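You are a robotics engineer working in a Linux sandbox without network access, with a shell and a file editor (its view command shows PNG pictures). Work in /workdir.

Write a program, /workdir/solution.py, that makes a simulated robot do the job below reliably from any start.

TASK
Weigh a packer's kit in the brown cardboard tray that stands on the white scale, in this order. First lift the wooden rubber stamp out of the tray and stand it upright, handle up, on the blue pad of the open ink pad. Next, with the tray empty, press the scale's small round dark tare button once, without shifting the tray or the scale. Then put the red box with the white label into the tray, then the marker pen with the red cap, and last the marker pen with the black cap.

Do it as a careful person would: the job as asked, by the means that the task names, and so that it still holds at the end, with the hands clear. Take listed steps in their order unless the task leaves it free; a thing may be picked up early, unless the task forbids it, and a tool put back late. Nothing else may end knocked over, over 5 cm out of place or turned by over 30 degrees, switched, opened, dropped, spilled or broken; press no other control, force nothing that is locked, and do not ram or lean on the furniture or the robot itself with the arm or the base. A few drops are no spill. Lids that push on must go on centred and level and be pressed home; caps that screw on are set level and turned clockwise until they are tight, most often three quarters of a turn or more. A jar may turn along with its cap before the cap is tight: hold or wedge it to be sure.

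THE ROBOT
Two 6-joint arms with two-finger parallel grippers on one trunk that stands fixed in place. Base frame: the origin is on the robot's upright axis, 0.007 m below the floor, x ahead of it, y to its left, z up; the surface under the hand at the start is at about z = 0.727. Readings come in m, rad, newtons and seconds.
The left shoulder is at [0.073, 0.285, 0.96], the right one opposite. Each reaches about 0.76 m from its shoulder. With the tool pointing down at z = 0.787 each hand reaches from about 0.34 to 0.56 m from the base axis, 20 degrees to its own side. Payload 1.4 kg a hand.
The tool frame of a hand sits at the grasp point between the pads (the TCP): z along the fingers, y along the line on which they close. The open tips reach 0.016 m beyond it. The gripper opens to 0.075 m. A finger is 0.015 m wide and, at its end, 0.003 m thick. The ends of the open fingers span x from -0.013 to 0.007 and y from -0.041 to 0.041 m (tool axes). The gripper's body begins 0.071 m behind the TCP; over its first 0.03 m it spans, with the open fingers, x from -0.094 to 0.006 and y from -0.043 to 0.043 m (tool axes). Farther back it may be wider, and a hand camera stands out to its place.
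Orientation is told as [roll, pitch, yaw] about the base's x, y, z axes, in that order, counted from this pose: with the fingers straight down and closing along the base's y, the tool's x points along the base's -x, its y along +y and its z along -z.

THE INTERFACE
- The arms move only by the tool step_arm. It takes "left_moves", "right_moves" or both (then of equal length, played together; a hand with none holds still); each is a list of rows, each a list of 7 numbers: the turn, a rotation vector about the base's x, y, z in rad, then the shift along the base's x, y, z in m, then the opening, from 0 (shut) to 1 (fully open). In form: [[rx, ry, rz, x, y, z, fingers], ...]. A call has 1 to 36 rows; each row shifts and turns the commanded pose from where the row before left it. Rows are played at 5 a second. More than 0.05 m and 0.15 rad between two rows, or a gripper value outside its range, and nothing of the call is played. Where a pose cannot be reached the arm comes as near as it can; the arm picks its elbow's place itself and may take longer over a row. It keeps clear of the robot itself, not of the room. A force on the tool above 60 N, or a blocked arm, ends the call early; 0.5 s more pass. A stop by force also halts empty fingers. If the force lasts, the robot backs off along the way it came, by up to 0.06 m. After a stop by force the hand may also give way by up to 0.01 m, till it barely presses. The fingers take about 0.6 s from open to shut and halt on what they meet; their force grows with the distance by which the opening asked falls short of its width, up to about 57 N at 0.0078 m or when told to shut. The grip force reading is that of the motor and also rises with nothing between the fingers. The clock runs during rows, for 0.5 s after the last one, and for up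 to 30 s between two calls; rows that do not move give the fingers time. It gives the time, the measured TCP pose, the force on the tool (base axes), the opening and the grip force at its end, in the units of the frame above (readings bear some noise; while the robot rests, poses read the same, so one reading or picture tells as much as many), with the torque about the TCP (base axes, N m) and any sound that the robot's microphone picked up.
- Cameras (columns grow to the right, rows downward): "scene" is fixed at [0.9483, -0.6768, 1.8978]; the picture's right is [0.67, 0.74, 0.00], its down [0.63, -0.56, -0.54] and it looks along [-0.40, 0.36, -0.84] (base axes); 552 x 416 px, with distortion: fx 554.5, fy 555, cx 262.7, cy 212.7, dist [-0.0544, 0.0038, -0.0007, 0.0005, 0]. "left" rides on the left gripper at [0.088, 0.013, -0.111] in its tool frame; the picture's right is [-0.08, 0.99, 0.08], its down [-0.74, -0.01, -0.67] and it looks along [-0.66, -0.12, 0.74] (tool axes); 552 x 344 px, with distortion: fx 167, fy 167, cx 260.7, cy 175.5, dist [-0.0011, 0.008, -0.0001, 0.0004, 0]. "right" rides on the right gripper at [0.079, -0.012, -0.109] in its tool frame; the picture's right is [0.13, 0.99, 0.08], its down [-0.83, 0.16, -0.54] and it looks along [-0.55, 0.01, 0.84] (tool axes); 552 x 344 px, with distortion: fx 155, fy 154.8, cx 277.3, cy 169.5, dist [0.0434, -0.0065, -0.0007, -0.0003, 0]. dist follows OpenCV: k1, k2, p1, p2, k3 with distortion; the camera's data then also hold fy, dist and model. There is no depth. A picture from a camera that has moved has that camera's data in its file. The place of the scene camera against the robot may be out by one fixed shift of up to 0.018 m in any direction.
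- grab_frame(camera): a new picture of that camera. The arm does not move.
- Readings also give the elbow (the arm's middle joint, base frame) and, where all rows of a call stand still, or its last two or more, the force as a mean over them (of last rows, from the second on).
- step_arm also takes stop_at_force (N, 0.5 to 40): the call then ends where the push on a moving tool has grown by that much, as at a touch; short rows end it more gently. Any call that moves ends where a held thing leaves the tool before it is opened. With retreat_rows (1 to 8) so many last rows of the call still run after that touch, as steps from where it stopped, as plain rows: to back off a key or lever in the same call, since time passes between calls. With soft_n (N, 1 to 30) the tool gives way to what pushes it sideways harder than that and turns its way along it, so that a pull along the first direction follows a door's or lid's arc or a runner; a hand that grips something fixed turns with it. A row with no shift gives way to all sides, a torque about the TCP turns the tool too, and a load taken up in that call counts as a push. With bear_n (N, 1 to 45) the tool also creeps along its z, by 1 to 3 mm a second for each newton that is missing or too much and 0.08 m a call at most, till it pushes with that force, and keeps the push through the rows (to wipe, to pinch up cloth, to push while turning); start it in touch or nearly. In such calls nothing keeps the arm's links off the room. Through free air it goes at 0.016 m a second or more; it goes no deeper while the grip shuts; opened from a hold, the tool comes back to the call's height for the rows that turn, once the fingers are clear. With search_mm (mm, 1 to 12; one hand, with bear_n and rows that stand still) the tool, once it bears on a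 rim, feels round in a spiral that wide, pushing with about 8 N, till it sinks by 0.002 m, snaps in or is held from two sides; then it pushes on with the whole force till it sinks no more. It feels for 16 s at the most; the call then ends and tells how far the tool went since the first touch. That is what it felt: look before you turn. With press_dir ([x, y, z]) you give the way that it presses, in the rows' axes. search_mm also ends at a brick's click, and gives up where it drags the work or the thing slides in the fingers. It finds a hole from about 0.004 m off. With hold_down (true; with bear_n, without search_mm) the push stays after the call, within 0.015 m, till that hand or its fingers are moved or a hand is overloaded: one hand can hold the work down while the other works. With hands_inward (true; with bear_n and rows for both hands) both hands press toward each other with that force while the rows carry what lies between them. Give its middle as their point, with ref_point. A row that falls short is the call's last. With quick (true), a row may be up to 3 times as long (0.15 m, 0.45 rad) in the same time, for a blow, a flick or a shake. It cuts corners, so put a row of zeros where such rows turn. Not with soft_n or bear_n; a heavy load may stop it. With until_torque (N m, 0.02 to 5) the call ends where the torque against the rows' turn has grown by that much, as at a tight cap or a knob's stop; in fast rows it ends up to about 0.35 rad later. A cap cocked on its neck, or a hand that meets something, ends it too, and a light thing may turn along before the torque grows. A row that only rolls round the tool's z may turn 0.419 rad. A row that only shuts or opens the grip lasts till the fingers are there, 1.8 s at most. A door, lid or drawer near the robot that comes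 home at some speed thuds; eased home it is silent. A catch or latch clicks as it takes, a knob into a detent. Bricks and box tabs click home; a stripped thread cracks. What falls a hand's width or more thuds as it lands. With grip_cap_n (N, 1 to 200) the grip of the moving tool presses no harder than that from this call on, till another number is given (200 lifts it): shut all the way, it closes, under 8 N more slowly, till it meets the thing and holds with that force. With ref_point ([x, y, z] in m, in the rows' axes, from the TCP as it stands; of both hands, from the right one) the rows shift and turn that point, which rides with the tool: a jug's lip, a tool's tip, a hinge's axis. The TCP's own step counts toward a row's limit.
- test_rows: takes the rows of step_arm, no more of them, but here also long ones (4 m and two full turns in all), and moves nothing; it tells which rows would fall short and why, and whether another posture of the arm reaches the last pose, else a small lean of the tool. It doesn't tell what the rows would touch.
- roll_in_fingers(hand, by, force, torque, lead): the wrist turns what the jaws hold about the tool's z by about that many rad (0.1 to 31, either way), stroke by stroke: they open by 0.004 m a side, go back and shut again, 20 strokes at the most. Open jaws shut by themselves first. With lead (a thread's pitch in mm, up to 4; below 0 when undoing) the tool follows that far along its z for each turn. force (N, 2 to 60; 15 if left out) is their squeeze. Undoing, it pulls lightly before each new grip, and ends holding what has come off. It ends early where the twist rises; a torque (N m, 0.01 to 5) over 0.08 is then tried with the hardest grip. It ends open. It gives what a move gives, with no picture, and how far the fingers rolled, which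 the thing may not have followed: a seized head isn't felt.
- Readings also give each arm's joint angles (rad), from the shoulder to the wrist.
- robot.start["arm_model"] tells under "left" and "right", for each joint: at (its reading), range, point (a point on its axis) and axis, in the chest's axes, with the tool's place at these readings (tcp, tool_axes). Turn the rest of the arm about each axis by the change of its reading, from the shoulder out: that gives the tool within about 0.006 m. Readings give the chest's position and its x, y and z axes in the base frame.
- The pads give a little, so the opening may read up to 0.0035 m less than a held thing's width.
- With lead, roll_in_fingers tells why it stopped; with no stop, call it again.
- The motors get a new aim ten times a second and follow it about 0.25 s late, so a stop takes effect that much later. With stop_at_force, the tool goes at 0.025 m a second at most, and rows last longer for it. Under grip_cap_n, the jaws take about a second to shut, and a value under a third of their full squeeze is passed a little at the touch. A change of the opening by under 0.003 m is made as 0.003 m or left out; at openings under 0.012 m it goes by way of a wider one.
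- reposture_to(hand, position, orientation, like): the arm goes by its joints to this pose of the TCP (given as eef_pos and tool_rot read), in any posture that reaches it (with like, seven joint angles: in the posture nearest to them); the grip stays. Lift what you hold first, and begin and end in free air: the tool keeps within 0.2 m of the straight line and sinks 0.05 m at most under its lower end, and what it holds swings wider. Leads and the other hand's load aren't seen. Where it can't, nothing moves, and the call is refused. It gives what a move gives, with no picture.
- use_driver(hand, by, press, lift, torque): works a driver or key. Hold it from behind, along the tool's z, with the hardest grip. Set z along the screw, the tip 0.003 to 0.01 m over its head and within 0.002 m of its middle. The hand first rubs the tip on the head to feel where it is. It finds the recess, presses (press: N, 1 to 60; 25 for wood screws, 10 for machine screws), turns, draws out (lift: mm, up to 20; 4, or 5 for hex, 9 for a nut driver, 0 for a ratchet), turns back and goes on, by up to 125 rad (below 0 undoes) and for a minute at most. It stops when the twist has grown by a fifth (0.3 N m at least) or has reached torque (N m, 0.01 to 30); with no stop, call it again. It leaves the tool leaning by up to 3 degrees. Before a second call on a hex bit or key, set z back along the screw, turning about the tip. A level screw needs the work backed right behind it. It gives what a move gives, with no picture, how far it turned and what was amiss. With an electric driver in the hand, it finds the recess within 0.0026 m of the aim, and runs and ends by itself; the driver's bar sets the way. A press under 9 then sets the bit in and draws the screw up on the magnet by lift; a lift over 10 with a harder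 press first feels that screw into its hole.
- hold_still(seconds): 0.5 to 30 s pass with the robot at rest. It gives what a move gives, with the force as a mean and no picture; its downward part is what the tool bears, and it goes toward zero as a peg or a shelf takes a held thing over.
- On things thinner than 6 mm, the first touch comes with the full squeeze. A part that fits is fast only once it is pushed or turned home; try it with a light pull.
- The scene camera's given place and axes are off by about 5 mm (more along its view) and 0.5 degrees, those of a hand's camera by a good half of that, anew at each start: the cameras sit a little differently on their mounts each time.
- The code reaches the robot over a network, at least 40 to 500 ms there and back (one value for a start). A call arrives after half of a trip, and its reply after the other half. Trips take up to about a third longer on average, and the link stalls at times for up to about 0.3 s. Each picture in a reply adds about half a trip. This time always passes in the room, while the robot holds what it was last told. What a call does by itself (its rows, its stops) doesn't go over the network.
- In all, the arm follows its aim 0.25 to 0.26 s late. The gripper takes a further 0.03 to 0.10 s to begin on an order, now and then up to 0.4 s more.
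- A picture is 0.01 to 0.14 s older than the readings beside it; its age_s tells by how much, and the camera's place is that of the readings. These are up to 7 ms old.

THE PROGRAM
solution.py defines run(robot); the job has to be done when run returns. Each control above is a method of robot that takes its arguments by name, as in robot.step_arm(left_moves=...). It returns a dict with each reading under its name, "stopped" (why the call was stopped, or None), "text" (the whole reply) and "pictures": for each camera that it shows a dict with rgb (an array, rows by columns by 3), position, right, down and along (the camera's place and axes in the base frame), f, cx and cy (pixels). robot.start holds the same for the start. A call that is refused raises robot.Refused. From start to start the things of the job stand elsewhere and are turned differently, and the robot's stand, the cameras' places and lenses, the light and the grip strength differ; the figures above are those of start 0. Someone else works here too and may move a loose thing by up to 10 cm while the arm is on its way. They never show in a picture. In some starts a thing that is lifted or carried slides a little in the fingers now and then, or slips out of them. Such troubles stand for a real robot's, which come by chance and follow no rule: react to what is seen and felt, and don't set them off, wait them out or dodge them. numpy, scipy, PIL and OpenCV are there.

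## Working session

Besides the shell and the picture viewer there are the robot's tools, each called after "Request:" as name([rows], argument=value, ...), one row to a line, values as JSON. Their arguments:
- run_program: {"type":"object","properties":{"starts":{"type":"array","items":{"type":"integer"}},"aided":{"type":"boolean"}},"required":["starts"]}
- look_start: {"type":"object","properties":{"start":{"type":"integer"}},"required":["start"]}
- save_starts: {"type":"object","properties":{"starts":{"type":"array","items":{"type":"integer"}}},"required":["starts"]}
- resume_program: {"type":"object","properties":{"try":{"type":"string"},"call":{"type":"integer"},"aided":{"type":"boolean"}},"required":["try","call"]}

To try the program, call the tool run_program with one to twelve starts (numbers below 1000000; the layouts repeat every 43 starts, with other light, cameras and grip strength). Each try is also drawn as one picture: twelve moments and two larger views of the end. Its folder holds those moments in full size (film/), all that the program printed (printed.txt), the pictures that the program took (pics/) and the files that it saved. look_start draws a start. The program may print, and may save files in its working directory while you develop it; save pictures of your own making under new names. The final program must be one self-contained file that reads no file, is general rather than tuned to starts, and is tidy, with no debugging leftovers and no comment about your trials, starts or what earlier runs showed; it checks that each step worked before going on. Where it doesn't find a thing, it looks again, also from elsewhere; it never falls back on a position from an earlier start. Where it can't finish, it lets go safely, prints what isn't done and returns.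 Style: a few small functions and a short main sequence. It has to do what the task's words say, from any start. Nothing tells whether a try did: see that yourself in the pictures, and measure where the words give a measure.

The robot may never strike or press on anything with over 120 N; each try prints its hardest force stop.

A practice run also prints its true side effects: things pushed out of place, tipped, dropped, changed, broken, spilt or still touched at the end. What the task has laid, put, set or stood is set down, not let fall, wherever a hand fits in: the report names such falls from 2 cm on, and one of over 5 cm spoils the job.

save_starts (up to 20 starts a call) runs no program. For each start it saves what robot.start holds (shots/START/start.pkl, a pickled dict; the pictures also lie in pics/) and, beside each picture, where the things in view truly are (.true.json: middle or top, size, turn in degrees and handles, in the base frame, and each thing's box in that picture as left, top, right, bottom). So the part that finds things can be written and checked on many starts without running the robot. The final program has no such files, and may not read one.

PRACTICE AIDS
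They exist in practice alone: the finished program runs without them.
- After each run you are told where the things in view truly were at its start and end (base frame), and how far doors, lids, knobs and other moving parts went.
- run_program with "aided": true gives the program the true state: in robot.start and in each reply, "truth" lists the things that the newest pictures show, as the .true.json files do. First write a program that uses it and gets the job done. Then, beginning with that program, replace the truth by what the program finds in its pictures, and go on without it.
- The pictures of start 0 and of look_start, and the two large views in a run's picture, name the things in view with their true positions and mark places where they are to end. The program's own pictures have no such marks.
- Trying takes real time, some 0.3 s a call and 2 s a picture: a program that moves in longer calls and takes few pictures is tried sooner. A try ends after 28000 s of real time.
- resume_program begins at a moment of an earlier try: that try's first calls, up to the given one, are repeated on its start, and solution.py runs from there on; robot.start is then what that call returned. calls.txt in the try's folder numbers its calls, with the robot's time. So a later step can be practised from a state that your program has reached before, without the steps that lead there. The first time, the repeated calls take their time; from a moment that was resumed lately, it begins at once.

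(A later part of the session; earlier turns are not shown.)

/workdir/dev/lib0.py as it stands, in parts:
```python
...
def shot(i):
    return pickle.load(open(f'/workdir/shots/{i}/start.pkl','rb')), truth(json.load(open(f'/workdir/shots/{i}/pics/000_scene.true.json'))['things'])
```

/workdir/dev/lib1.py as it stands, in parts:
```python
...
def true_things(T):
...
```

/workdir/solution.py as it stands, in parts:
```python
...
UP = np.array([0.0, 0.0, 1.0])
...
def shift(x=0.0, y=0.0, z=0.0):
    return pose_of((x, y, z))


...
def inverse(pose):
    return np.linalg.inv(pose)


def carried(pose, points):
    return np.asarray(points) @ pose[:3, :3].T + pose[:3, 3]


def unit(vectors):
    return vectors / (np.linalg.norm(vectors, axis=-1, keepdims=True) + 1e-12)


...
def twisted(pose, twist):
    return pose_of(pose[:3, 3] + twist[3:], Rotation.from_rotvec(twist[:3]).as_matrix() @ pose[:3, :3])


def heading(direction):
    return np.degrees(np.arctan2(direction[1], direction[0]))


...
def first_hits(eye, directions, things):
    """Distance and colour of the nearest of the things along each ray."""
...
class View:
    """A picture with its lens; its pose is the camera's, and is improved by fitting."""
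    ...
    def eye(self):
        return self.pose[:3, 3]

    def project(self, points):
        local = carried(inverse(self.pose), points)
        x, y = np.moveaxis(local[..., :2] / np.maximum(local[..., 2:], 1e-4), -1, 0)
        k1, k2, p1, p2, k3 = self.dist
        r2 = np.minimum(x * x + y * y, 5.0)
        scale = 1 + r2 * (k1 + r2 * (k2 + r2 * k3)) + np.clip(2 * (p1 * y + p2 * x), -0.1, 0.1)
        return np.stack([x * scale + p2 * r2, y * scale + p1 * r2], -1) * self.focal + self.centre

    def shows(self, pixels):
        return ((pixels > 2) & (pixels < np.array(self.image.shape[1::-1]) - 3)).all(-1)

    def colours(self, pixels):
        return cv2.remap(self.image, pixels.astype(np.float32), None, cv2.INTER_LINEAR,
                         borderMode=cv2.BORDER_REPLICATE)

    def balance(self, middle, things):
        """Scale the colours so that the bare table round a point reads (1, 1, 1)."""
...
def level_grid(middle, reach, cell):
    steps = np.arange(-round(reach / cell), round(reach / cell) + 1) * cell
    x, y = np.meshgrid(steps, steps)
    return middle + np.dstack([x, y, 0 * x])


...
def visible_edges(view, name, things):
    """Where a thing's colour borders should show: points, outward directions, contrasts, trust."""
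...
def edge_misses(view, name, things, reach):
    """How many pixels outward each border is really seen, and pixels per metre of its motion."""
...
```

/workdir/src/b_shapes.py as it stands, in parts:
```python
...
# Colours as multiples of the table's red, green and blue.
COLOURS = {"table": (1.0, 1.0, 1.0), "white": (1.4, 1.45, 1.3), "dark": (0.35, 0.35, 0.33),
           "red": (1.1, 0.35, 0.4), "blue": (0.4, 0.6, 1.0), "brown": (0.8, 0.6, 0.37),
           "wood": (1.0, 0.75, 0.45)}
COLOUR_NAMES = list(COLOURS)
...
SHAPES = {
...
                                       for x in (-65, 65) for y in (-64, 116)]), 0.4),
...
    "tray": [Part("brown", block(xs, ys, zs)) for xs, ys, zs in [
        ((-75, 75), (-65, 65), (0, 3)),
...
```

View /workdir/view/t.png

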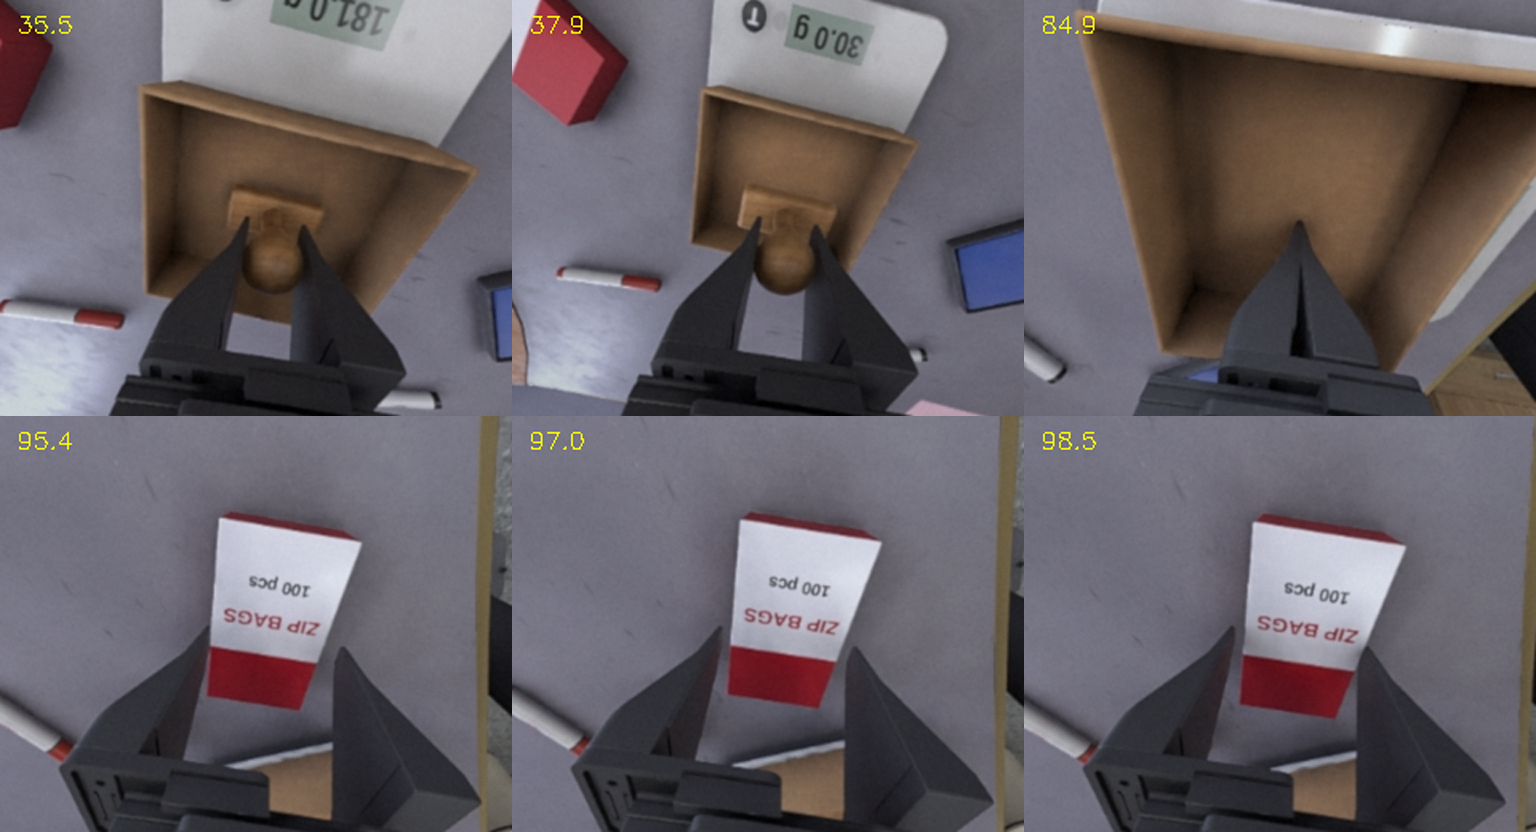

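```bash
cd /workdir
cat > src/d_find.py <<'E'

def fit(view, things, groups, reaches):
    """Move groups of things until their borders match the picture.

    Each group is (names, frame, spread): how far, in degrees and millimetres along the frame's
    axes, it may plausibly have moved. Returns the moved things and each group's motion.
    """
    stiffness = np.concatenate([np.multiply(spread, [np.pi / 180] * 3 + [1e-3] * 3) for *_, spread in groups]) ** -2
    twists, moved = np.zeros(len(stiffness)), dict(things)
    members = [name for name in things if any(name in names for names, *_ in groups)]
    for reach in reaches:
        rows = []
        for name in members:
            points, gain, miss, weight = edge_misses(view, name, moved, reach)
            slopes = [np.hstack([np.cross(points - frame[:3, 3], gain) @ frame[:3, :3], gain @ frame[:3, :3]])
                      * (name in names) for names, frame, _ in groups]
            rows.append((np.hstack(slopes), miss, weight))
        slope, miss, weight = (np.concatenate(column) for column in zip(*rows))
        step = np.zeros(len(twists))
        for _ in range(5):
            weighted = slope.T * weight / (1 + (4 * (miss - slope @ step) / reach) ** 2)
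            step = np.linalg.solve(weighted @ slope + np.diag(stiffness), weighted @ miss - stiffness * twists)
        twists += step
        motions = [frame @ twisted(np.eye(4), twist) @ inverse(frame)
                   for (_, frame, _), twist in zip(groups, twists.reshape(-1, 6))]
        moved = dict(things)
        for (names, *_), motion in zip(groups, motions):
            moved.update({name: motion @ moved[name] for name in names})
    return moved, motions


def agreement(view, name, things):
    """The share of a thing's expected borders that the picture bears out."""
    trust = visible_edges(view, name, things)[3]
    _, _, miss, weight = edge_misses(view, name, things, 3)
    return np.sum(weight * (abs(miss) < 1.3)) / (trust.sum() + 3)


def ramp(value, zero, one):
    return np.clip((value - zero) / (one - zero), 0, 1)


def likeness(colours):
    """For each named colour, a map from 0 to 1 of how much the balanced pixels look like it."""
    red, green, blue = np.moveaxis(np.log(colours + 0.02), -1, 0)
    warm, yellow, light = red - green, green - blue, np.log(colours.mean(-1) + 0.02)
    neutral = ramp(np.maximum(abs(warm), abs(yellow - 0.05)), 0.3, 0.15)
    brown = ramp(warm, 0.08, 0.16) * ramp(warm, 0.65, 0.5) * ramp(yellow, 0.15, 0.27)
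    brown_light = cv2.GaussianBlur(light * brown, None, 6) / (cv2.GaussianBlur(brown, None, 6) + 1e-3)
    return {"white": neutral * ramp(light + 2 * yellow, -0.1, 0.4), "dark": neutral * ramp(light, -0.25, -0.65),
            "red": ramp(warm, 0.35, 0.6) * ramp(yellow, 0.5, 0.3), "brown": brown,
            "blue": ramp(yellow, -0.15, -0.3) * ramp(warm, 0, -0.15),
            "wood": brown * ramp(light - brown_light, -0.15, 0.15)}


def search(view, name, start, others, reach, turns, cell=0.0025):
    """Slide and turn a thing level about a starting pose; gives the best match's score and pose."""
    middle = start[:3, 3]
    corners = carried(start, np.vstack([part.points for part in SHAPES[name]])) - view.eye
    shadow = corners * ((middle - view.eye)[2] / np.minimum(corners[:, 2:], -0.01)) + view.eye
    size = min(np.linalg.norm(shadow - middle, axis=1).max() + 0.02, 0.2)
    ground, patch = level_grid(middle, reach + size, cell), level_grid(middle, size, cell)
    pixels, rays = view.project(ground), (ground - view.eye).reshape(-1, 3)
    unhidden = first_hits(view.eye, unit(rays), others)[0] > np.linalg.norm(rays, axis=1) - 0.004
    seen = view.shows(pixels) & unhidden.reshape(ground.shape[:2])
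    evidence = {colour: np.float32((like - 0.4) * seen) for colour, like in likeness(view.colours(pixels)).items()}
    rays, best = unit(patch - view.eye).reshape(-1, 3), (-1.0, start)
    for angle in turns:
        pose = twisted(start, np.array([0, 0, np.radians(angle), 0, 0, 0]))
        drawing = first_hits(view.eye, rays, {name: pose})[1].reshape(patch.shape[:2])
        scores, weights = [], []
        for colour in np.unique(drawing[drawing > 0]):
            inside = np.float32(drawing == colour)
            rim = cv2.dilate(inside, np.ones((7, 7))) - inside
            kernel = inside / inside.sum() - rim / max(rim.sum(), 1)
            scores.append(cv2.matchTemplate(evidence[COLOUR_NAMES[colour]], kernel, cv2.TM_CCORR))
            weights.append(inside.sum() ** 0.25)
        if scores:
            score = np.average(scores, axis=0, weights=weights)
            _, top, _, cells = cv2.minMaxLoc(score)
            if top > best[0]:
                best = top, shift(*(np.array(cells) - (len(score) - 1) / 2) * cell) @ pose
    return best

E
sed -i 's/"white": (1.4, 1.45, 1.3), "dark": (0.35, 0.35, 0.33),/"white": (1.35, 1.38, 1.26), "dark": (0.35, 0.35, 0.35),/; s/"red": (1.1, 0.35, 0.4), "blue": (0.4, 0.6, 1.0), "brown": (0.8, 0.6, 0.37),/"red": (1.1, 0.42, 0.45), "blue": (0.33, 0.5, 0.87), "brown": (0.65, 0.5, 0.32),/; s/"wood": (1.0, 0.75, 0.45)/"wood": (0.85, 0.64, 0.39)/' src/b_shapes.py
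cat > dev/e2.py <<'E'
from lib1 import *
import time
H={'tray':.018,'scale':.018,'ink pad':.014,'box':.0175,'red pen':.009,'black pen':.009,'stamp':.061}
R={}
for i in range(int(sys.argv[1]),int(sys.argv[2])):
    s,T=shot(i); TH=true_things(T); v=View(s['pictures']['scene']); z=.72
    mid=v.eye+v.pose[:3,2]*(z-v.eye[2])/v.pose[2,2]
    v.balance(mid+[.1,0,0],{}); th={}; t0=time.time(); sc={}
    for n in H:
        if n in('scale','stamp'): st,reach=th['tray']@shift(z=H[n]-.018),.04
        else: st,reach=shift(.45,mid[1],z+H[n]),.6
        a,p=search(v,n,st,th,reach,range(0,360,15),.004 if reach>.1 else .0025)
        sc[n],th[n]=search(v,n,p,th,.02,range(0,360,10))
        th,_=fit(v,th,[([n],shift(*th[n][:3,3]),(.01,.01,10,10,10,.01))],(4,3,2))
    c=shift(*th['tray'][:3,3]); ray=unit(c[:3,3]-v.eye); e=unit(np.cross(ray,UP)); c[:3,:3]=np.column_stack([e,np.cross(ray,e),ray])
    th,_=fit(v,th,[([n],shift(*th[n][:3,3]),(.01,.01,10,50,50,.01)) for n in th]+[(list(th),c,(.01,.01,.01,.01,.01,50))],(3,2,2))
    M=TH['tray'][:3,3]-th['tray'][:3,3]; o=''
    for n in H:
        d=(th[n][:3,3]+M-TH[n][:3,3])*1000; per=180 if n in('tray','stamp') else 360
        a=(heading(th[n][:3,0])-heading(TH[n][:3,0])+per/2)%per-per/2; g=agreement(v,n,th)
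        R.setdefault(n,[]).append([np.linalg.norm(d),abs(a),sc[n],g])
        if np.linalg.norm(d)>8 or abs(a)>6: o+=f' {n} {d.round()} {a:.0f} {sc[n]:.2f} {g:.2f}'
    if o: print(i,(M*1000).round(),o,'%.1fs'%(time.time()-t0))
for n in R: print(n,*np.percentile(R[n],[0,10,50,90,100],axis=0).T.round(2))
E
export OMP_NUM_THREADS=1 OPENBLAS_NUM_THREADS=1; (python3 dev/e2.py 0 30 > /tmp/a.txt 2>&1 & python3 dev/e2.py 30 60 > /tmp/b.txt 2>&1; wait); cat /tmp/a.txt /tmp/b.txt
```

```text
0 [-1.  4. -7.]  stamp [-1.  0.  0.] 12 0.57 0.50 1.5s
1 [11.  4. -7.]  stamp [-1. -0.  0.] -10 0.50 0.49 1.3s
2 [ -3.  18. -16.]  stamp [-2. -2.  0.] 13 0.44 0.47 1.3s
3 [-0.  1. -7.]  stamp [-1. -0.  0.] 16 0.45 0.49 1.5s
4 [  3. -10.  -9.]  stamp [-1. -1.  0.] 9 0.54 0.51 1.3s
5 [  6.   5. -21.]  stamp [ 1. -1. -0.] 12 0.48 0.55 1.5s
7 [-7. -2. -8.]  stamp [-1. -0. -0.] 14 0.51 0.50 1.4s
8 [  6.  -2. -16.]  scale [ 5. 37. -0.] 112 0.14 0.14 stamp [-1. -1.  0.] 14 0.61 0.50 1.4s
9 [-10.  -3.  -0.]  stamp [-1.  0.  0.] 11 0.41 0.45 1.4s
10 [ 3. 11. -8.]  box [-1. -8. -0.] 0 0.72 0.97 stamp [ 0. -8.  0.] -2 0.40 0.53 1.4s
11 [ 8.  7. -2.]  stamp [-6. -9.  0.] -4 0.35 0.35 1.6s
12 [13. -7.  7.]  stamp [-0. -0.  0.] 15 0.53 0.41 1.5s
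13 [ 0. 17. -5.]  stamp [ 37. -28.   0.] -81 0.28 0.29 1.5s
15 [  4.  -7. -17.]  stamp [-9. -3.  0.] 1 0.38 0.42 1.5s
16 [17.  3. -6.]  stamp [-8.  1.  0.] 3 0.42 0.43 1.4s
17 [-2. 12.  4.]  stamp [-19.   3.   0.] 80 0.36 0.35 1.5s
18 [4. 2. 1.]  stamp [-2.  1.  0.] 12 0.51 0.51 1.3s
19 [-16.  12. -11.]  red pen [ 3. -9.  0.] -1 0.45 0.60 stamp [  4. -11.   0.] 2 0.41 0.40 1.5s
20 [-4.  6. -4.]  stamp [-2. -1.  0.] -8 0.47 0.53 1.4s
21 [14. -8. -2.]  stamp [-1. -0.  0.] 12 0.57 0.60 1.3s
22 [-1. 10.  7.]  stamp [-5. -8.  0.] 2 0.29 0.39 1.5s
23 [ 5. -9. -8.]  stamp [-5.  3.  0.] 10 0.58 0.57 1.3s
24 [  7.  -3. -12.]  stamp [-2. -9. -0.] -4 0.34 0.47 1.5s
25 [12. -5. -9.]  stamp [-1. -0.  0.] 11 0.50 0.42 1.3s
26 [6. 2. 6.]  stamp [-2. -2.  0.] -10 0.44 0.46 1.4s
27 [ 6. -2. -4.]  stamp [-1. -0.  0.] 7 0.61 0.47 1.4s
28 [-5. -2.  6.]  stamp [-0. -2.  0.] 15 0.49 0.45 1.4s
29 [2. 1. 2.]  stamp [-0.  0.  0.] 9 0.61 0.57 1.3s
tray [0. 0. 0. 0. 0.] [0.01 0.07 0.37 0.8  1.13] [0.76 0.81 0.89 0.93 0.95] [0.71 0.72 0.84 0.94 0.98]
scale [ 0.3   0.42  0.9   1.7  37.01] [  0.01   0.04   0.32   0.75 112.31] [0.14 0.2  0.29 0.37 0.43] [0.14 0.92 0.93 0.95 0.95]
ink pad [0.64 1.37 2.63 3.95 5.02] [0.02 0.09 0.23 0.9  1.7 ] [0.44 0.51 0.69 0.75 0.78] [0.89 0.91 0.93 0.96 0.97]
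box [1.2  1.81 2.67 5.22 8.48] [0.02 0.07 0.33 0.65 0.92] [0.66 0.72 0.8  0.85 0.88] [0.95 0.96 0.97 0.98 0.98]
red pen [0.6  1.22 3.14 5.91 9.49] [0.01 0.08 0.45 0.93 1.36] [0.45 0.55 0.69 0.76 0.82] [0.6  0.85 0.92 0.94 0.95]
black pen [0.59 1.02 2.77 5.4  6.99] [0.03 0.14 0.48 0.93 1.33] [0.47 0.55 0.65 0.74 0.79] [0.82 0.88 0.92 0.93 0.94]
stamp [ 0.39  0.79  2.33 10.73 46.42] [ 0.29  2.   10.07 15.09 81.42] [0.28 0.34 0.47 0.58 0.61] [0.29 0.38 0.47 0.55 0.6 ]
30 [ 2.  8. -6.]  stamp [-3.  0.  0.] 15 0.49 0.46 1.5s
31 [11. 17. -2.]  stamp [-15.  26.   0.] -83 0.28 0.30 1.5s
32 [  1.   5. -10.]  stamp [-1. -0.  0.] 11 0.52 0.46 1.4s
33 [-3.  4.  1.]  scale [-44.  30.  -0.] 90 0.27 0.56 1.4s
35 [5. 7. 0.]  stamp [-6. -6.  0.] -1 0.45 0.37 1.4s
37 [11.  2.  3.]  stamp [-1.  1.  0.] 11 0.47 0.51 1.4s
38 [-4. -6. -6.]  stamp [-1.  0.  0.] 10 0.59 0.52 1.3s
39 [  0.  -0. -11.]  stamp [-0. -1.  0.] 15 0.56 0.50 1.5s
40 [ 8. -6. -7.]  stamp [-1. -0.  0.] 8 0.54 0.49 1.4s
43 [ 9. -2. 11.]  stamp [-9. -9. -0.] 0 0.38 0.41 1.5s
44 [ 6. 23. -8.]  scale [-24.  39.  -0.] 21 0.25 0.35 1.4s
45 [12.  6. -4.]  stamp [-4. -0.  0.] 16 0.50 0.48 1.4s
46 [ 0. -2.  1.]  stamp [-5. -8. -0.] 0 0.38 0.43 1.4s
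47 [ 18.  -4. -12.]  stamp [-11.   8.   0.] 21 0.42 0.28 1.5s
48 [5. 0. 3.]  scale [ 3. 35. -0.] 112 0.24 0.24 stamp [-2. -0.  0.] 15 0.40 0.57 1.4s
49 [  5. -11.   3.]  stamp [-2. -5.  0.] -10 0.42 0.43 1.4s
50 [-13. -13.   9.]  stamp [-1. -0.  0.] 15 0.56 0.50 1.5s
51 [ -9. -12. -12.]  stamp [-0. -1. -0.] 9 0.61 0.57 1.5s
53 [ 12. -12.  -0.]  stamp [-0. -1.  0.] 12 0.58 0.52 1.5s
54 [  3.  -1. -16.]  stamp [-1.  1.  0.] 8 0.56 0.56 1.4s
55 [3. 4. 5.]  stamp [-2. -1.  0.] -10 0.46 0.44 1.4s
57 [  4. -21.   7.]  stamp [-6. 14.  0.] -7 0.30 0.37 1.5s
59 [-0.  1. -1.]  stamp [-6.  2.  0.] 26 0.47 0.35 1.3s
tray [0. 0. 0. 0. 0.] [0.   0.04 0.23 0.76 1.39] [0.74 0.79 0.89 0.91 0.95] [0.68 0.76 0.87 0.96 0.98]
scale [ 0.08  0.35  1.24  8.   53.57] [  0.07   0.12   0.34   3.03 112.11] [0.18 0.24 0.31 0.39 0.44] [0.24 0.8  0.93 0.94 0.95]
ink pad [0.31 0.82 2.36 4.67 6.81] [0.01 0.13 0.39 0.91 1.03] [0.48 0.55 0.68 0.75 0.78] [0.77 0.9  0.93 0.96 0.97]
box [0.95 1.58 2.97 5.08 7.31] [0.01 0.06 0.32 0.81 1.1 ] [0.66 0.75 0.79 0.87 0.88] [0.86 0.95 0.97 0.98 0.98]
red pen [0.89 1.77 3.37 6.59 7.22] [0.01 0.15 0.47 0.96 1.14] [0.57 0.61 0.68 0.81 0.88] [0.74 0.85 0.92 0.94 0.94]
black pen [0.25 1.47 2.81 4.34 5.14] [0.01 0.03 0.49 1.17 2.53] [0.57 0.59 0.68 0.75 0.83] [0.65 0.77 0.91 0.94 0.95]
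stamp [ 0.19  0.83  1.8  12.67 30.18] [ 0.2   0.86  8.8  16.43 82.51] [0.28 0.32 0.46 0.58 0.61] [0.28 0.37 0.49 0.57 0.65]
```

```bash
cd /workdir && ls && ls src dev runs && cat src/a_geometry.py src/b_shapes.py
```

```text
dev
pics
runs
shots
solution.py
src
start0
view
dev:
D.pkl
calib.py
calib2.py
calib3.py
calib4.py
calib5.py
calib6.py
e1.py
e2.py
exphead.py
exphead2.py
lib0.py
lib1.py
mkexp.sh
mont.py
summ.py
summ2.py
tile.py

runs:
004_start0
005_start19
006_start1
006_start16
006_start7
007_start16
008_start0

src:
a_geometry.py
b_shapes.py
c_view.py
d_find.py
e_kin.py
"""Weigh a packer's kit: stamp onto the ink pad, tare, then box and pens into the tray."""
import itertools

import cv2
import numpy as np
from scipy.ndimage import gaussian_filter1d
from scipy.spatial import ConvexHull
from scipy.spatial.transform import Rotation

# ---------------------------------------------------------------- poses (4 x 4, metres)

UP = np.array([0.0, 0.0, 1.0])
FINGERS_DOWN = np.diag([-1.0, 1.0, -1.0, 1.0])


def pose_of(position=(0, 0, 0), axes=np.eye(3)):
    pose = np.eye(4)
    pose[:3, :3], pose[:3, 3] = axes, position
    return pose


def shift(x=0.0, y=0.0, z=0.0):
    return pose_of((x, y, z))


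def turn(axes, degrees):
    return pose_of(axes=Rotation.from_euler(axes, degrees, degrees=True).as_matrix())


def inverse(pose):
    return np.linalg.inv(pose)


def carried(pose, points):
    return np.asarray(points) @ pose[:3, :3].T + pose[:3, 3]


def unit(vectors):
    return vectors / (np.linalg.norm(vectors, axis=-1, keepdims=True) + 1e-12)


def twist_between(start, end):
    """Rotation vector and shift, in base axes, that lead from one pose to the other."""
    spin = Rotation.from_matrix(end[:3, :3] @ start[:3, :3].T).as_rotvec()
    return np.concatenate([spin, end[:3, 3] - start[:3, 3]])


def twisted(pose, twist):
    return pose_of(pose[:3, 3] + twist[3:], Rotation.from_rotvec(twist[:3]).as_matrix() @ pose[:3, :3])


def heading(direction):
    return np.degrees(np.arctan2(direction[1], direction[0]))


# ---------------------------------------------------------------- what the things look like

# Colours as multiples of the table's red, green and blue.
COLOURS = {"table": (1.0, 1.0, 1.0), "white": (1.35, 1.38, 1.26), "dark": (0.35, 0.35, 0.35),
           "red": (1.1, 0.42, 0.45), "blue": (0.33, 0.5, 0.87), "brown": (0.65, 0.5, 0.32),
           "wood": (0.85, 0.64, 0.39)}
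COLOUR_NAMES = list(COLOURS)
PALETTE = np.array(list(COLOURS.values()))


class Part:
    """A convex piece of one colour, given by its corner points in millimetres."""

    def __init__(self, colour, points, trust=1.0):
        hull = ConvexHull(np.asarray(points, float) / 1000)
        self.colour, self.trust = COLOUR_NAMES.index(colour), trust
        self.points = hull.points[hull.vertices]
        self.planes = np.unique(hull.equations.round(7), axis=0)


def block(xs, ys, zs):
    return list(itertools.product(xs, ys, zs))


def lathe(profile, x=0, y=0, sides=16):
    """Points of an upright round body from its (height, radius) pairs."""
    angles = np.arange(sides) * 2 * np.pi / sides
    return np.array([(x + r * np.cos(a), y + r * np.sin(a), z) for z, r in profile for a in angles])


def pen_parts(colour):
    pieces = [(colour, [(-67.5, 8), (-60, 8)], 0.7), ("white", [(-60, 8.5), (18, 8.5)], 0.5),
              (colour, [(18, 9.4), (64, 9.6), (67.3, 6.7)], 1.0)]
    return [Part(c, lathe(profile)[:, [2, 0, 1]], trust) for c, profile, trust in pieces]


def finger_parts(side):
    """One finger in tool axes, with its gripping face at y = 0."""
    sections = [(12.8, -4.5, -0.6, 2.0), (-13.3, -27, 0.1, 6.4), (-50, -59, 2.5, 21.5), (-68, -90, 2, 26)]
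    rings = [block((back, 8), (side * inner, side * outer), (z,)) for z, back, inner, outer in sections]
    return [Part("dark", a + b, trust) for a, b, trust in zip(rings, rings[1:], (1, 1, 0))]


SHAPES = {
    "scale": [Part("white", np.vstack([lathe([(-6, 20), (0, 20)], x, y, 24)
                                       for x in (-65, 65) for y in (-64, 116)]), 0.4),
              Part("dark", lathe([(0, 9), (1.5, 9)], -56, 112))],
    "tray": [Part("brown", block(xs, ys, zs)) for xs, ys, zs in [
        ((-75, 75), (-65, 65), (0, 3)),
        ((-75, -72), (-65, 65), (0, 50)), ((72, 75), (-65, 65), (0, 50)),
        ((-75, 75), (-65, -62), (0, 50)), ((-75, 75), (62, 65), (0, 50))]],
    "stamp": [Part("wood", block((-31, 31), (-14, 14), (-33, -17)), 0.3),
              Part("wood", lathe([(-17, 7.5), (10, 9)]), 0.3),
              Part("wood", lathe([(23.5 + 15.5 * np.sin(a), 16 * np.cos(a)) for a in np.linspace(-1.1, 1.4, 7)]), 0.3)],
    "ink pad": [Part("dark", block((-55, 55), (-36, 36), (-14, -0.2)), 0.3),
                Part("dark", block((-55, 55), (36, 108.5), (-14, -7)), 0.3),
                Part("blue", block((-50.3, 50.3), (-31.4, 31.4), (-1, 0)))],
    "box": [Part("red", block((-35, 35), (-60, 60), (-17.5, 16.9))),
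            Part("white", block((-35, 35), (-60, 14.7), (16.8, 17)))],
    "red pen": pen_parts("red"),
    "black pen": pen_parts("dark"),
    "finger +": finger_parts(1),
    "finger -": finger_parts(-1),
    "palm": [Part("dark", block((-94, 8), (-50, 50), (-150, -60)), 0)],
}
```

```bash
cd /workdir && cat src/c_view.py src/d_find.py src/e_kin.py
```

```text
# ---------------------------------------------------------------- seeing


def first_hits(eye, directions, things):
    """Distance and colour of the nearest of the things along each ray."""
    depth, colour = np.full(len(directions), np.inf), np.zeros(len(directions), int)
    for name, pose in things.items():
        origin, local = carried(inverse(pose), eye), directions @ pose[:3, :3]
        for part in SHAPES[name]:
            middle = part.points.mean(0)
            radius = np.linalg.norm(part.points - middle, axis=1).max()
            near = np.flatnonzero(local @ (middle - origin) >=
                                  np.sqrt(max(np.sum((middle - origin) ** 2) - radius ** 2, 0)))
            slope = local[near] @ part.planes[:, :3].T + 1e-12
            reach = -(part.planes[:, :3] @ origin + part.planes[:, 3]) / slope
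            enter = np.where(slope < 0, reach, 0).max(1)
            hit = (enter < np.where(slope > 0, reach, np.inf).min(1)) & (enter < depth[near])
            depth[near[hit]], colour[near[hit]] = enter[hit], part.colour
    return depth, colour


class View:
    """A picture with its lens; its pose is the camera's, and is improved by fitting."""

    def __init__(self, picture):
        axes = np.column_stack([picture["right"], picture["down"], picture["along"]])
        self.pose = pose_of(picture["position"], Rotation.from_matrix(axes).as_matrix())
        self.focal = np.array([picture["f"], picture.get("fy", picture["f"])])
        self.centre = np.array([picture["cx"], picture["cy"]])
        self.dist = picture.get("dist", np.zeros(5))
        self.image = np.asarray(picture["rgb"], np.float32)

    @property
    def eye(self):
        return self.pose[:3, 3]

    def project(self, points):
        local = carried(inverse(self.pose), points)
        x, y = np.moveaxis(local[..., :2] / np.maximum(local[..., 2:], 1e-4), -1, 0)
        k1, k2, p1, p2, k3 = self.dist
        r2 = np.minimum(x * x + y * y, 5.0)
        scale = 1 + r2 * (k1 + r2 * (k2 + r2 * k3)) + np.clip(2 * (p1 * y + p2 * x), -0.1, 0.1)
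        return np.stack([x * scale + p2 * r2, y * scale + p1 * r2], -1) * self.focal + self.centre

    def shows(self, pixels):
        return ((pixels > 2) & (pixels < np.array(self.image.shape[1::-1]) - 3)).all(-1)

    def colours(self, pixels):
        return cv2.remap(self.image, pixels.astype(np.float32), None, cv2.INTER_LINEAR,
                         borderMode=cv2.BORDER_REPLICATE)

    def balance(self, middle, things):
        """Scale the colours so that the bare table round a point reads (1, 1, 1)."""
        points = level_grid(middle, 0.3, 0.01).reshape(-1, 3)
        pixels = self.project(points)
        bare = self.shows(pixels) & np.isinf(first_hits(self.eye, unit(points - self.eye), things)[0])
        samples = self.colours(pixels[None, bare])[0] if bare.sum() > 50 else self.image.reshape(-1, 3)
        light = samples.sum(1)
        self.image = self.image / np.median(samples[light >= 0.55 * np.percentile(light, 80)], axis=0)


def level_grid(middle, reach, cell):
    steps = np.arange(-round(reach / cell), round(reach / cell) + 1) * cell
    x, y = np.meshgrid(steps, steps)
    return middle + np.dstack([x, y, 0 * x])


def part_outline(view, corners):
    """Points spread along a convex part's silhouette, with the outward direction at each."""
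    local = carried(inverse(view.pose), corners)
    flat = (local[:, :2] / np.maximum(local[:, 2:], 0.005) * view.focal).astype(np.float32)
    ring = cv2.convexHull(flat, returnPoints=False)[:, 0]
    ring = np.append(ring, ring[0])
    travelled = np.append(0, np.cumsum(np.linalg.norm(np.diff(flat[ring], axis=0), axis=1).clip(0, 300)))
    marks = np.arange(1, travelled[-1], 2.5)
    edge = np.searchsorted(travelled, marks) - 1
    start, along = corners[ring[edge]], np.diff(corners[ring], axis=0)[edge]
    points = start + along * ((marks - travelled[edge]) / np.diff(travelled)[edge])[:, None]
    outward = unit(np.cross(along, points - view.eye))
    return points, outward * np.sign(np.sum(outward * (points - corners.mean(0)), 1))[:, None]


def visible_edges(view, name, things):
    """Where a thing's colour borders should show: points, outward directions, contrasts, trust."""
    outlines = [part_outline(view, carried(things[name], part.points)) for part in SHAPES[name]]
    points, outward = (np.vstack(column) for column in zip(*outlines))
    trust = np.repeat([part.trust for part in SHAPES[name]], [len(p) for p, _ in outlines])
    distance = np.linalg.norm(points - view.eye, axis=1)
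    pixel = outward * distance[:, None] / view.focal[0]
    probes = np.vstack([points + step * pixel for step in (-2, -0.3, 0.3, 2)])
    depth, colour = (a.reshape(4, -1) for a in first_hits(view.eye, unit(probes - view.eye), things))
    keep = ((colour[0] == colour[1]) & (colour[1] != colour[2]) & (colour[2] == colour[3])
            & (depth[2] > distance - 0.004) & (trust > 0) & view.shows(view.project(points)))
    return points[keep], outward[keep], (PALETTE[colour[1]] - PALETTE[colour[2]])[keep], trust[keep]


def edge_misses(view, name, things, reach):
    """How many pixels outward each border is really seen, and pixels per metre of its motion."""
    points, outward, contrast, trust = visible_edges(view, name, things)
    if not len(points):
        return points, outward, trust, trust
    pixels = view.project(points)
    along = unit(view.project(points + 1e-4 * unit(np.cross(outward, points - view.eye))) - pixels)
    moved = (view.project(points + 1e-4 * outward) - pixels) / 1e-4
    across = moved - along * np.sum(moved * along, 1, keepdims=True)
    steps = np.arange(-reach - 2, reach + 2.1, 0.5)
    profile = view.colours(pixels[:, None] + steps[:, None] * unit(across)[:, None])
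    key = contrast - 0.85 * contrast.mean(1, keepdims=True)  # shade changes brightness, not hue
    level = np.einsum("nsc,nc->ns", profile, key / np.sum(key * contrast, 1, keepdims=True))
    fall = -gaussian_filter1d(level, 1.5, order=1, mode="nearest")
    rows = np.arange(len(points))
    best = np.argmax((fall * np.exp(-0.5 * (steps / reach) ** 2))[:, 2:-2], 1) + 2
    best += np.argmax([fall[rows, best + k] for k in (-1, 0, 1)], 0) - 1
    before, peak, after = (fall[rows, best + k] for k in (-1, 0, 1))
    miss = steps[best] + np.clip(0.25 * (after - before) / (2 * peak - before - after + 1e-9), -0.5, 0.5)
    weight = trust * np.clip(peak / 0.06 - 0.2, 0, 1) * (peak >= np.maximum(before, after))
    return points, outward * np.linalg.norm(across, axis=1, keepdims=True), miss, weight


def fit(view, things, groups, reaches):
    """Move groups of things until their borders match the picture.

    Each group is (names, frame, spread): how far, in degrees and millimetres along the frame's
    axes, it may plausibly have moved. Returns the moved things and each group's motion.
    """
    stiffness = np.concatenate([np.multiply(spread, [np.pi / 180] * 3 + [1e-3] * 3) for *_, spread in groups]) ** -2
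    twists, moved = np.zeros(len(stiffness)), dict(things)
    members = [name for name in things if any(name in names for names, *_ in groups)]
    for reach in reaches:
        rows = []
        for name in members:
            points, gain, miss, weight = edge_misses(view, name, moved, reach)
            slopes = [np.hstack([np.cross(points - frame[:3, 3], gain) @ frame[:3, :3], gain @ frame[:3, :3]])
                      * (name in names) for names, frame, _ in groups]
            rows.append((np.hstack(slopes), miss, weight))
        slope, miss, weight = (np.concatenate(column) for column in zip(*rows))
        step = np.zeros(len(twists))
        for _ in range(5):
            weighted = slope.T * weight / (1 + (4 * (miss - slope @ step) / reach) ** 2)
            step = np.linalg.solve(weighted @ slope + np.diag(stiffness), weighted @ miss - stiffness * twists)
        twists += step
        motions = [frame @ twisted(np.eye(4), twist) @ inverse(frame)
                   for (_, frame, _), twist in zip(groups, twists.reshape(-1, 6))]
        moved = dict(things)
        for (names, *_), motion in zip(groups, motions):
            moved.update({name: motion @ moved[name] for name in names})
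    return moved, motions


def agreement(view, name, things):
    """The share of a thing's expected borders that the picture bears out."""
    trust = visible_edges(view, name, things)[3]
    _, _, miss, weight = edge_misses(view, name, things, 3)
    return np.sum(weight * (abs(miss) < 1.3)) / (trust.sum() + 3)


def ramp(value, zero, one):
    return np.clip((value - zero) / (one - zero), 0, 1)


def likeness(colours):
    """For each named colour, a map from 0 to 1 of how much the balanced pixels look like it."""
    red, green, blue = np.moveaxis(np.log(colours + 0.02), -1, 0)
    warm, yellow, light = red - green, green - blue, np.log(colours.mean(-1) + 0.02)
    neutral = ramp(np.maximum(abs(warm), abs(yellow - 0.05)), 0.3, 0.15)
    brown = ramp(warm, 0.08, 0.16) * ramp(warm, 0.65, 0.5) * ramp(yellow, 0.15, 0.27)
    brown_light = cv2.GaussianBlur(light * brown, None, 6) / (cv2.GaussianBlur(brown, None, 6) + 1e-3)
    return {"white": neutral * ramp(light + 2 * yellow, -0.1, 0.4), "dark": neutral * ramp(light, -0.25, -0.65),
            "red": ramp(warm, 0.35, 0.6) * ramp(yellow, 0.5, 0.3), "brown": brown,
            "blue": ramp(yellow, -0.15, -0.3) * ramp(warm, 0, -0.15),
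            "wood": brown * ramp(light - brown_light, -0.15, 0.15)}


def search(view, name, start, others, reach, turns, cell=0.0025):
    """Slide and turn a thing level about a starting pose; gives the best match's score and pose."""
    middle = start[:3, 3]
    corners = carried(start, np.vstack([part.points for part in SHAPES[name]])) - view.eye
    shadow = corners * ((middle - view.eye)[2] / np.minimum(corners[:, 2:], -0.01)) + view.eye
    size = min(np.linalg.norm(shadow - middle, axis=1).max() + 0.02, 0.2)
    ground, patch = level_grid(middle, reach + size, cell), level_grid(middle, size, cell)
    pixels, rays = view.project(ground), (ground - view.eye).reshape(-1, 3)
    unhidden = first_hits(view.eye, unit(rays), others)[0] > np.linalg.norm(rays, axis=1) - 0.004
    seen = view.shows(pixels) & unhidden.reshape(ground.shape[:2])
    evidence = {colour: np.float32((like - 0.4) * seen) for colour, like in likeness(view.colours(pixels)).items()}
    rays, best = unit(patch - view.eye).reshape(-1, 3), (-1.0, start)
    for angle in turns:
        pose = twisted(start, np.array([0, 0, np.radians(angle), 0, 0, 0]))
        drawing = first_hits(view.eye, rays, {name: pose})[1].reshape(patch.shape[:2])
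        scores, weights = [], []
        for colour in np.unique(drawing[drawing > 0]):
            inside = np.float32(drawing == colour)
            rim = cv2.dilate(inside, np.ones((7, 7))) - inside
            kernel = inside / inside.sum() - rim / max(rim.sum(), 1)
            scores.append(cv2.matchTemplate(evidence[COLOUR_NAMES[colour]], kernel, cv2.TM_CCORR))
            weights.append(inside.sum() ** 0.25)
        if scores:
            score = np.average(scores, axis=0, weights=weights)
            _, top, _, cells = cv2.minMaxLoc(score)
            if top > best[0]:
                best = top, shift(*(np.array(cells) - (len(score) - 1) / 2) * cell) @ pose
    return best


# ---------------------------------------------------------------- the arm's geometry


class Linkage:
    """One arm: a swivel, three pitch joints in an upright plane, a side joint and a roll."""

    def __init__(self, model, chest):
        points, at = np.array(model["point"]) + chest, model["at"]
        tool = pose_of(np.array(model["tcp"]) + chest, np.array(model["tool_axes"]).T)
        self.origin = np.append(points[0, :2], points[1, 2])
        self.shoulder = np.linalg.norm(points[1] - self.origin)
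        wrist = points[6] + tool[:3, 2] * ((points[5] - points[6]) @ tool[:3, 2])
        self.wrist = carried(inverse(tool), wrist)
        links = np.diff([points[1], points[3], points[4], wrist], axis=0)
        self.lengths = np.linalg.norm(links, axis=1)
        self.crook = at[3] - np.arccos(unit(links[0]) @ unit(links[1]))
        self.limits = np.array(model["range"])

    def posture(self, tools):
        """Swivel, hand pitch, side and roll angles, and the room (rad) left to the joints' ends."""
        across, fingers = tools[..., :3, 1], tools[..., :3, 2]
        wrist = tools[..., :3, 3] + tools[..., :3, :3] @ self.wrist - self.origin
        outward = unit(wrist * [1, 1, 0])
        normal = np.cross(UP, outward)
        swivel = np.arctan2(outward[..., 1], outward[..., 0])
        pitch = np.arctan2(np.sum(fingers * outward, -1), -fingers[..., 2])
        side = np.arcsin(np.sum(fingers * normal, -1).clip(-1, 1))
        roll = np.arctan2(-np.sum(tools[..., :3, 0] * normal, -1), np.sum(across * normal, -1))
        upper, fore, last = self.lengths
        far = np.sum(wrist * outward, -1) - self.shoulder - last * np.sin(pitch)
        high = wrist[..., 2] + last * np.cos(pitch)
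        stretch = (far ** 2 + high ** 2 - upper ** 2 - fore ** 2) / (2 * upper * fore)
        elbow = np.arccos(stretch.clip(-1, 1))
        lean = np.arctan2(far, high) - np.arctan2(fore * np.sin(elbow), upper + fore * np.cos(elbow))
        joints = {1: lean, 3: elbow + self.crook, 4: np.pi - pitch - lean - elbow - self.crook, 6: roll}
        rooms = [np.minimum(q - self.limits[j, 0], self.limits[j, 1] - q) for j, q in joints.items()]
        rooms += [3 * (0.99 - stretch), 1.9 - abs(swivel), 1.3 - abs(side), 3 * (far - 0.1)]
        return np.stack([swivel, pitch, side, roll], -1), np.min(rooms, axis=0)

    def room(self, tools):
        return self.posture(tools)[1]

    def path(self, start, end, count):
        """Poses along a straight line, turning the way that keeps the wrist within its range."""
        angles = np.linspace(self.posture(start)[0], self.posture(end)[0], count + 1)
        places = np.linspace(start[:3, 3], end[:3, 3], count + 1)
        return [shift(*p) @ attitude(*np.degrees(a)) for p, a in zip(places, angles)]


def attitude(swivel, pitch, side, roll):
    return turn("ZYX", (swivel, -pitch, side)) @ turn("z", roll) @ FINGERS_DOWN
```

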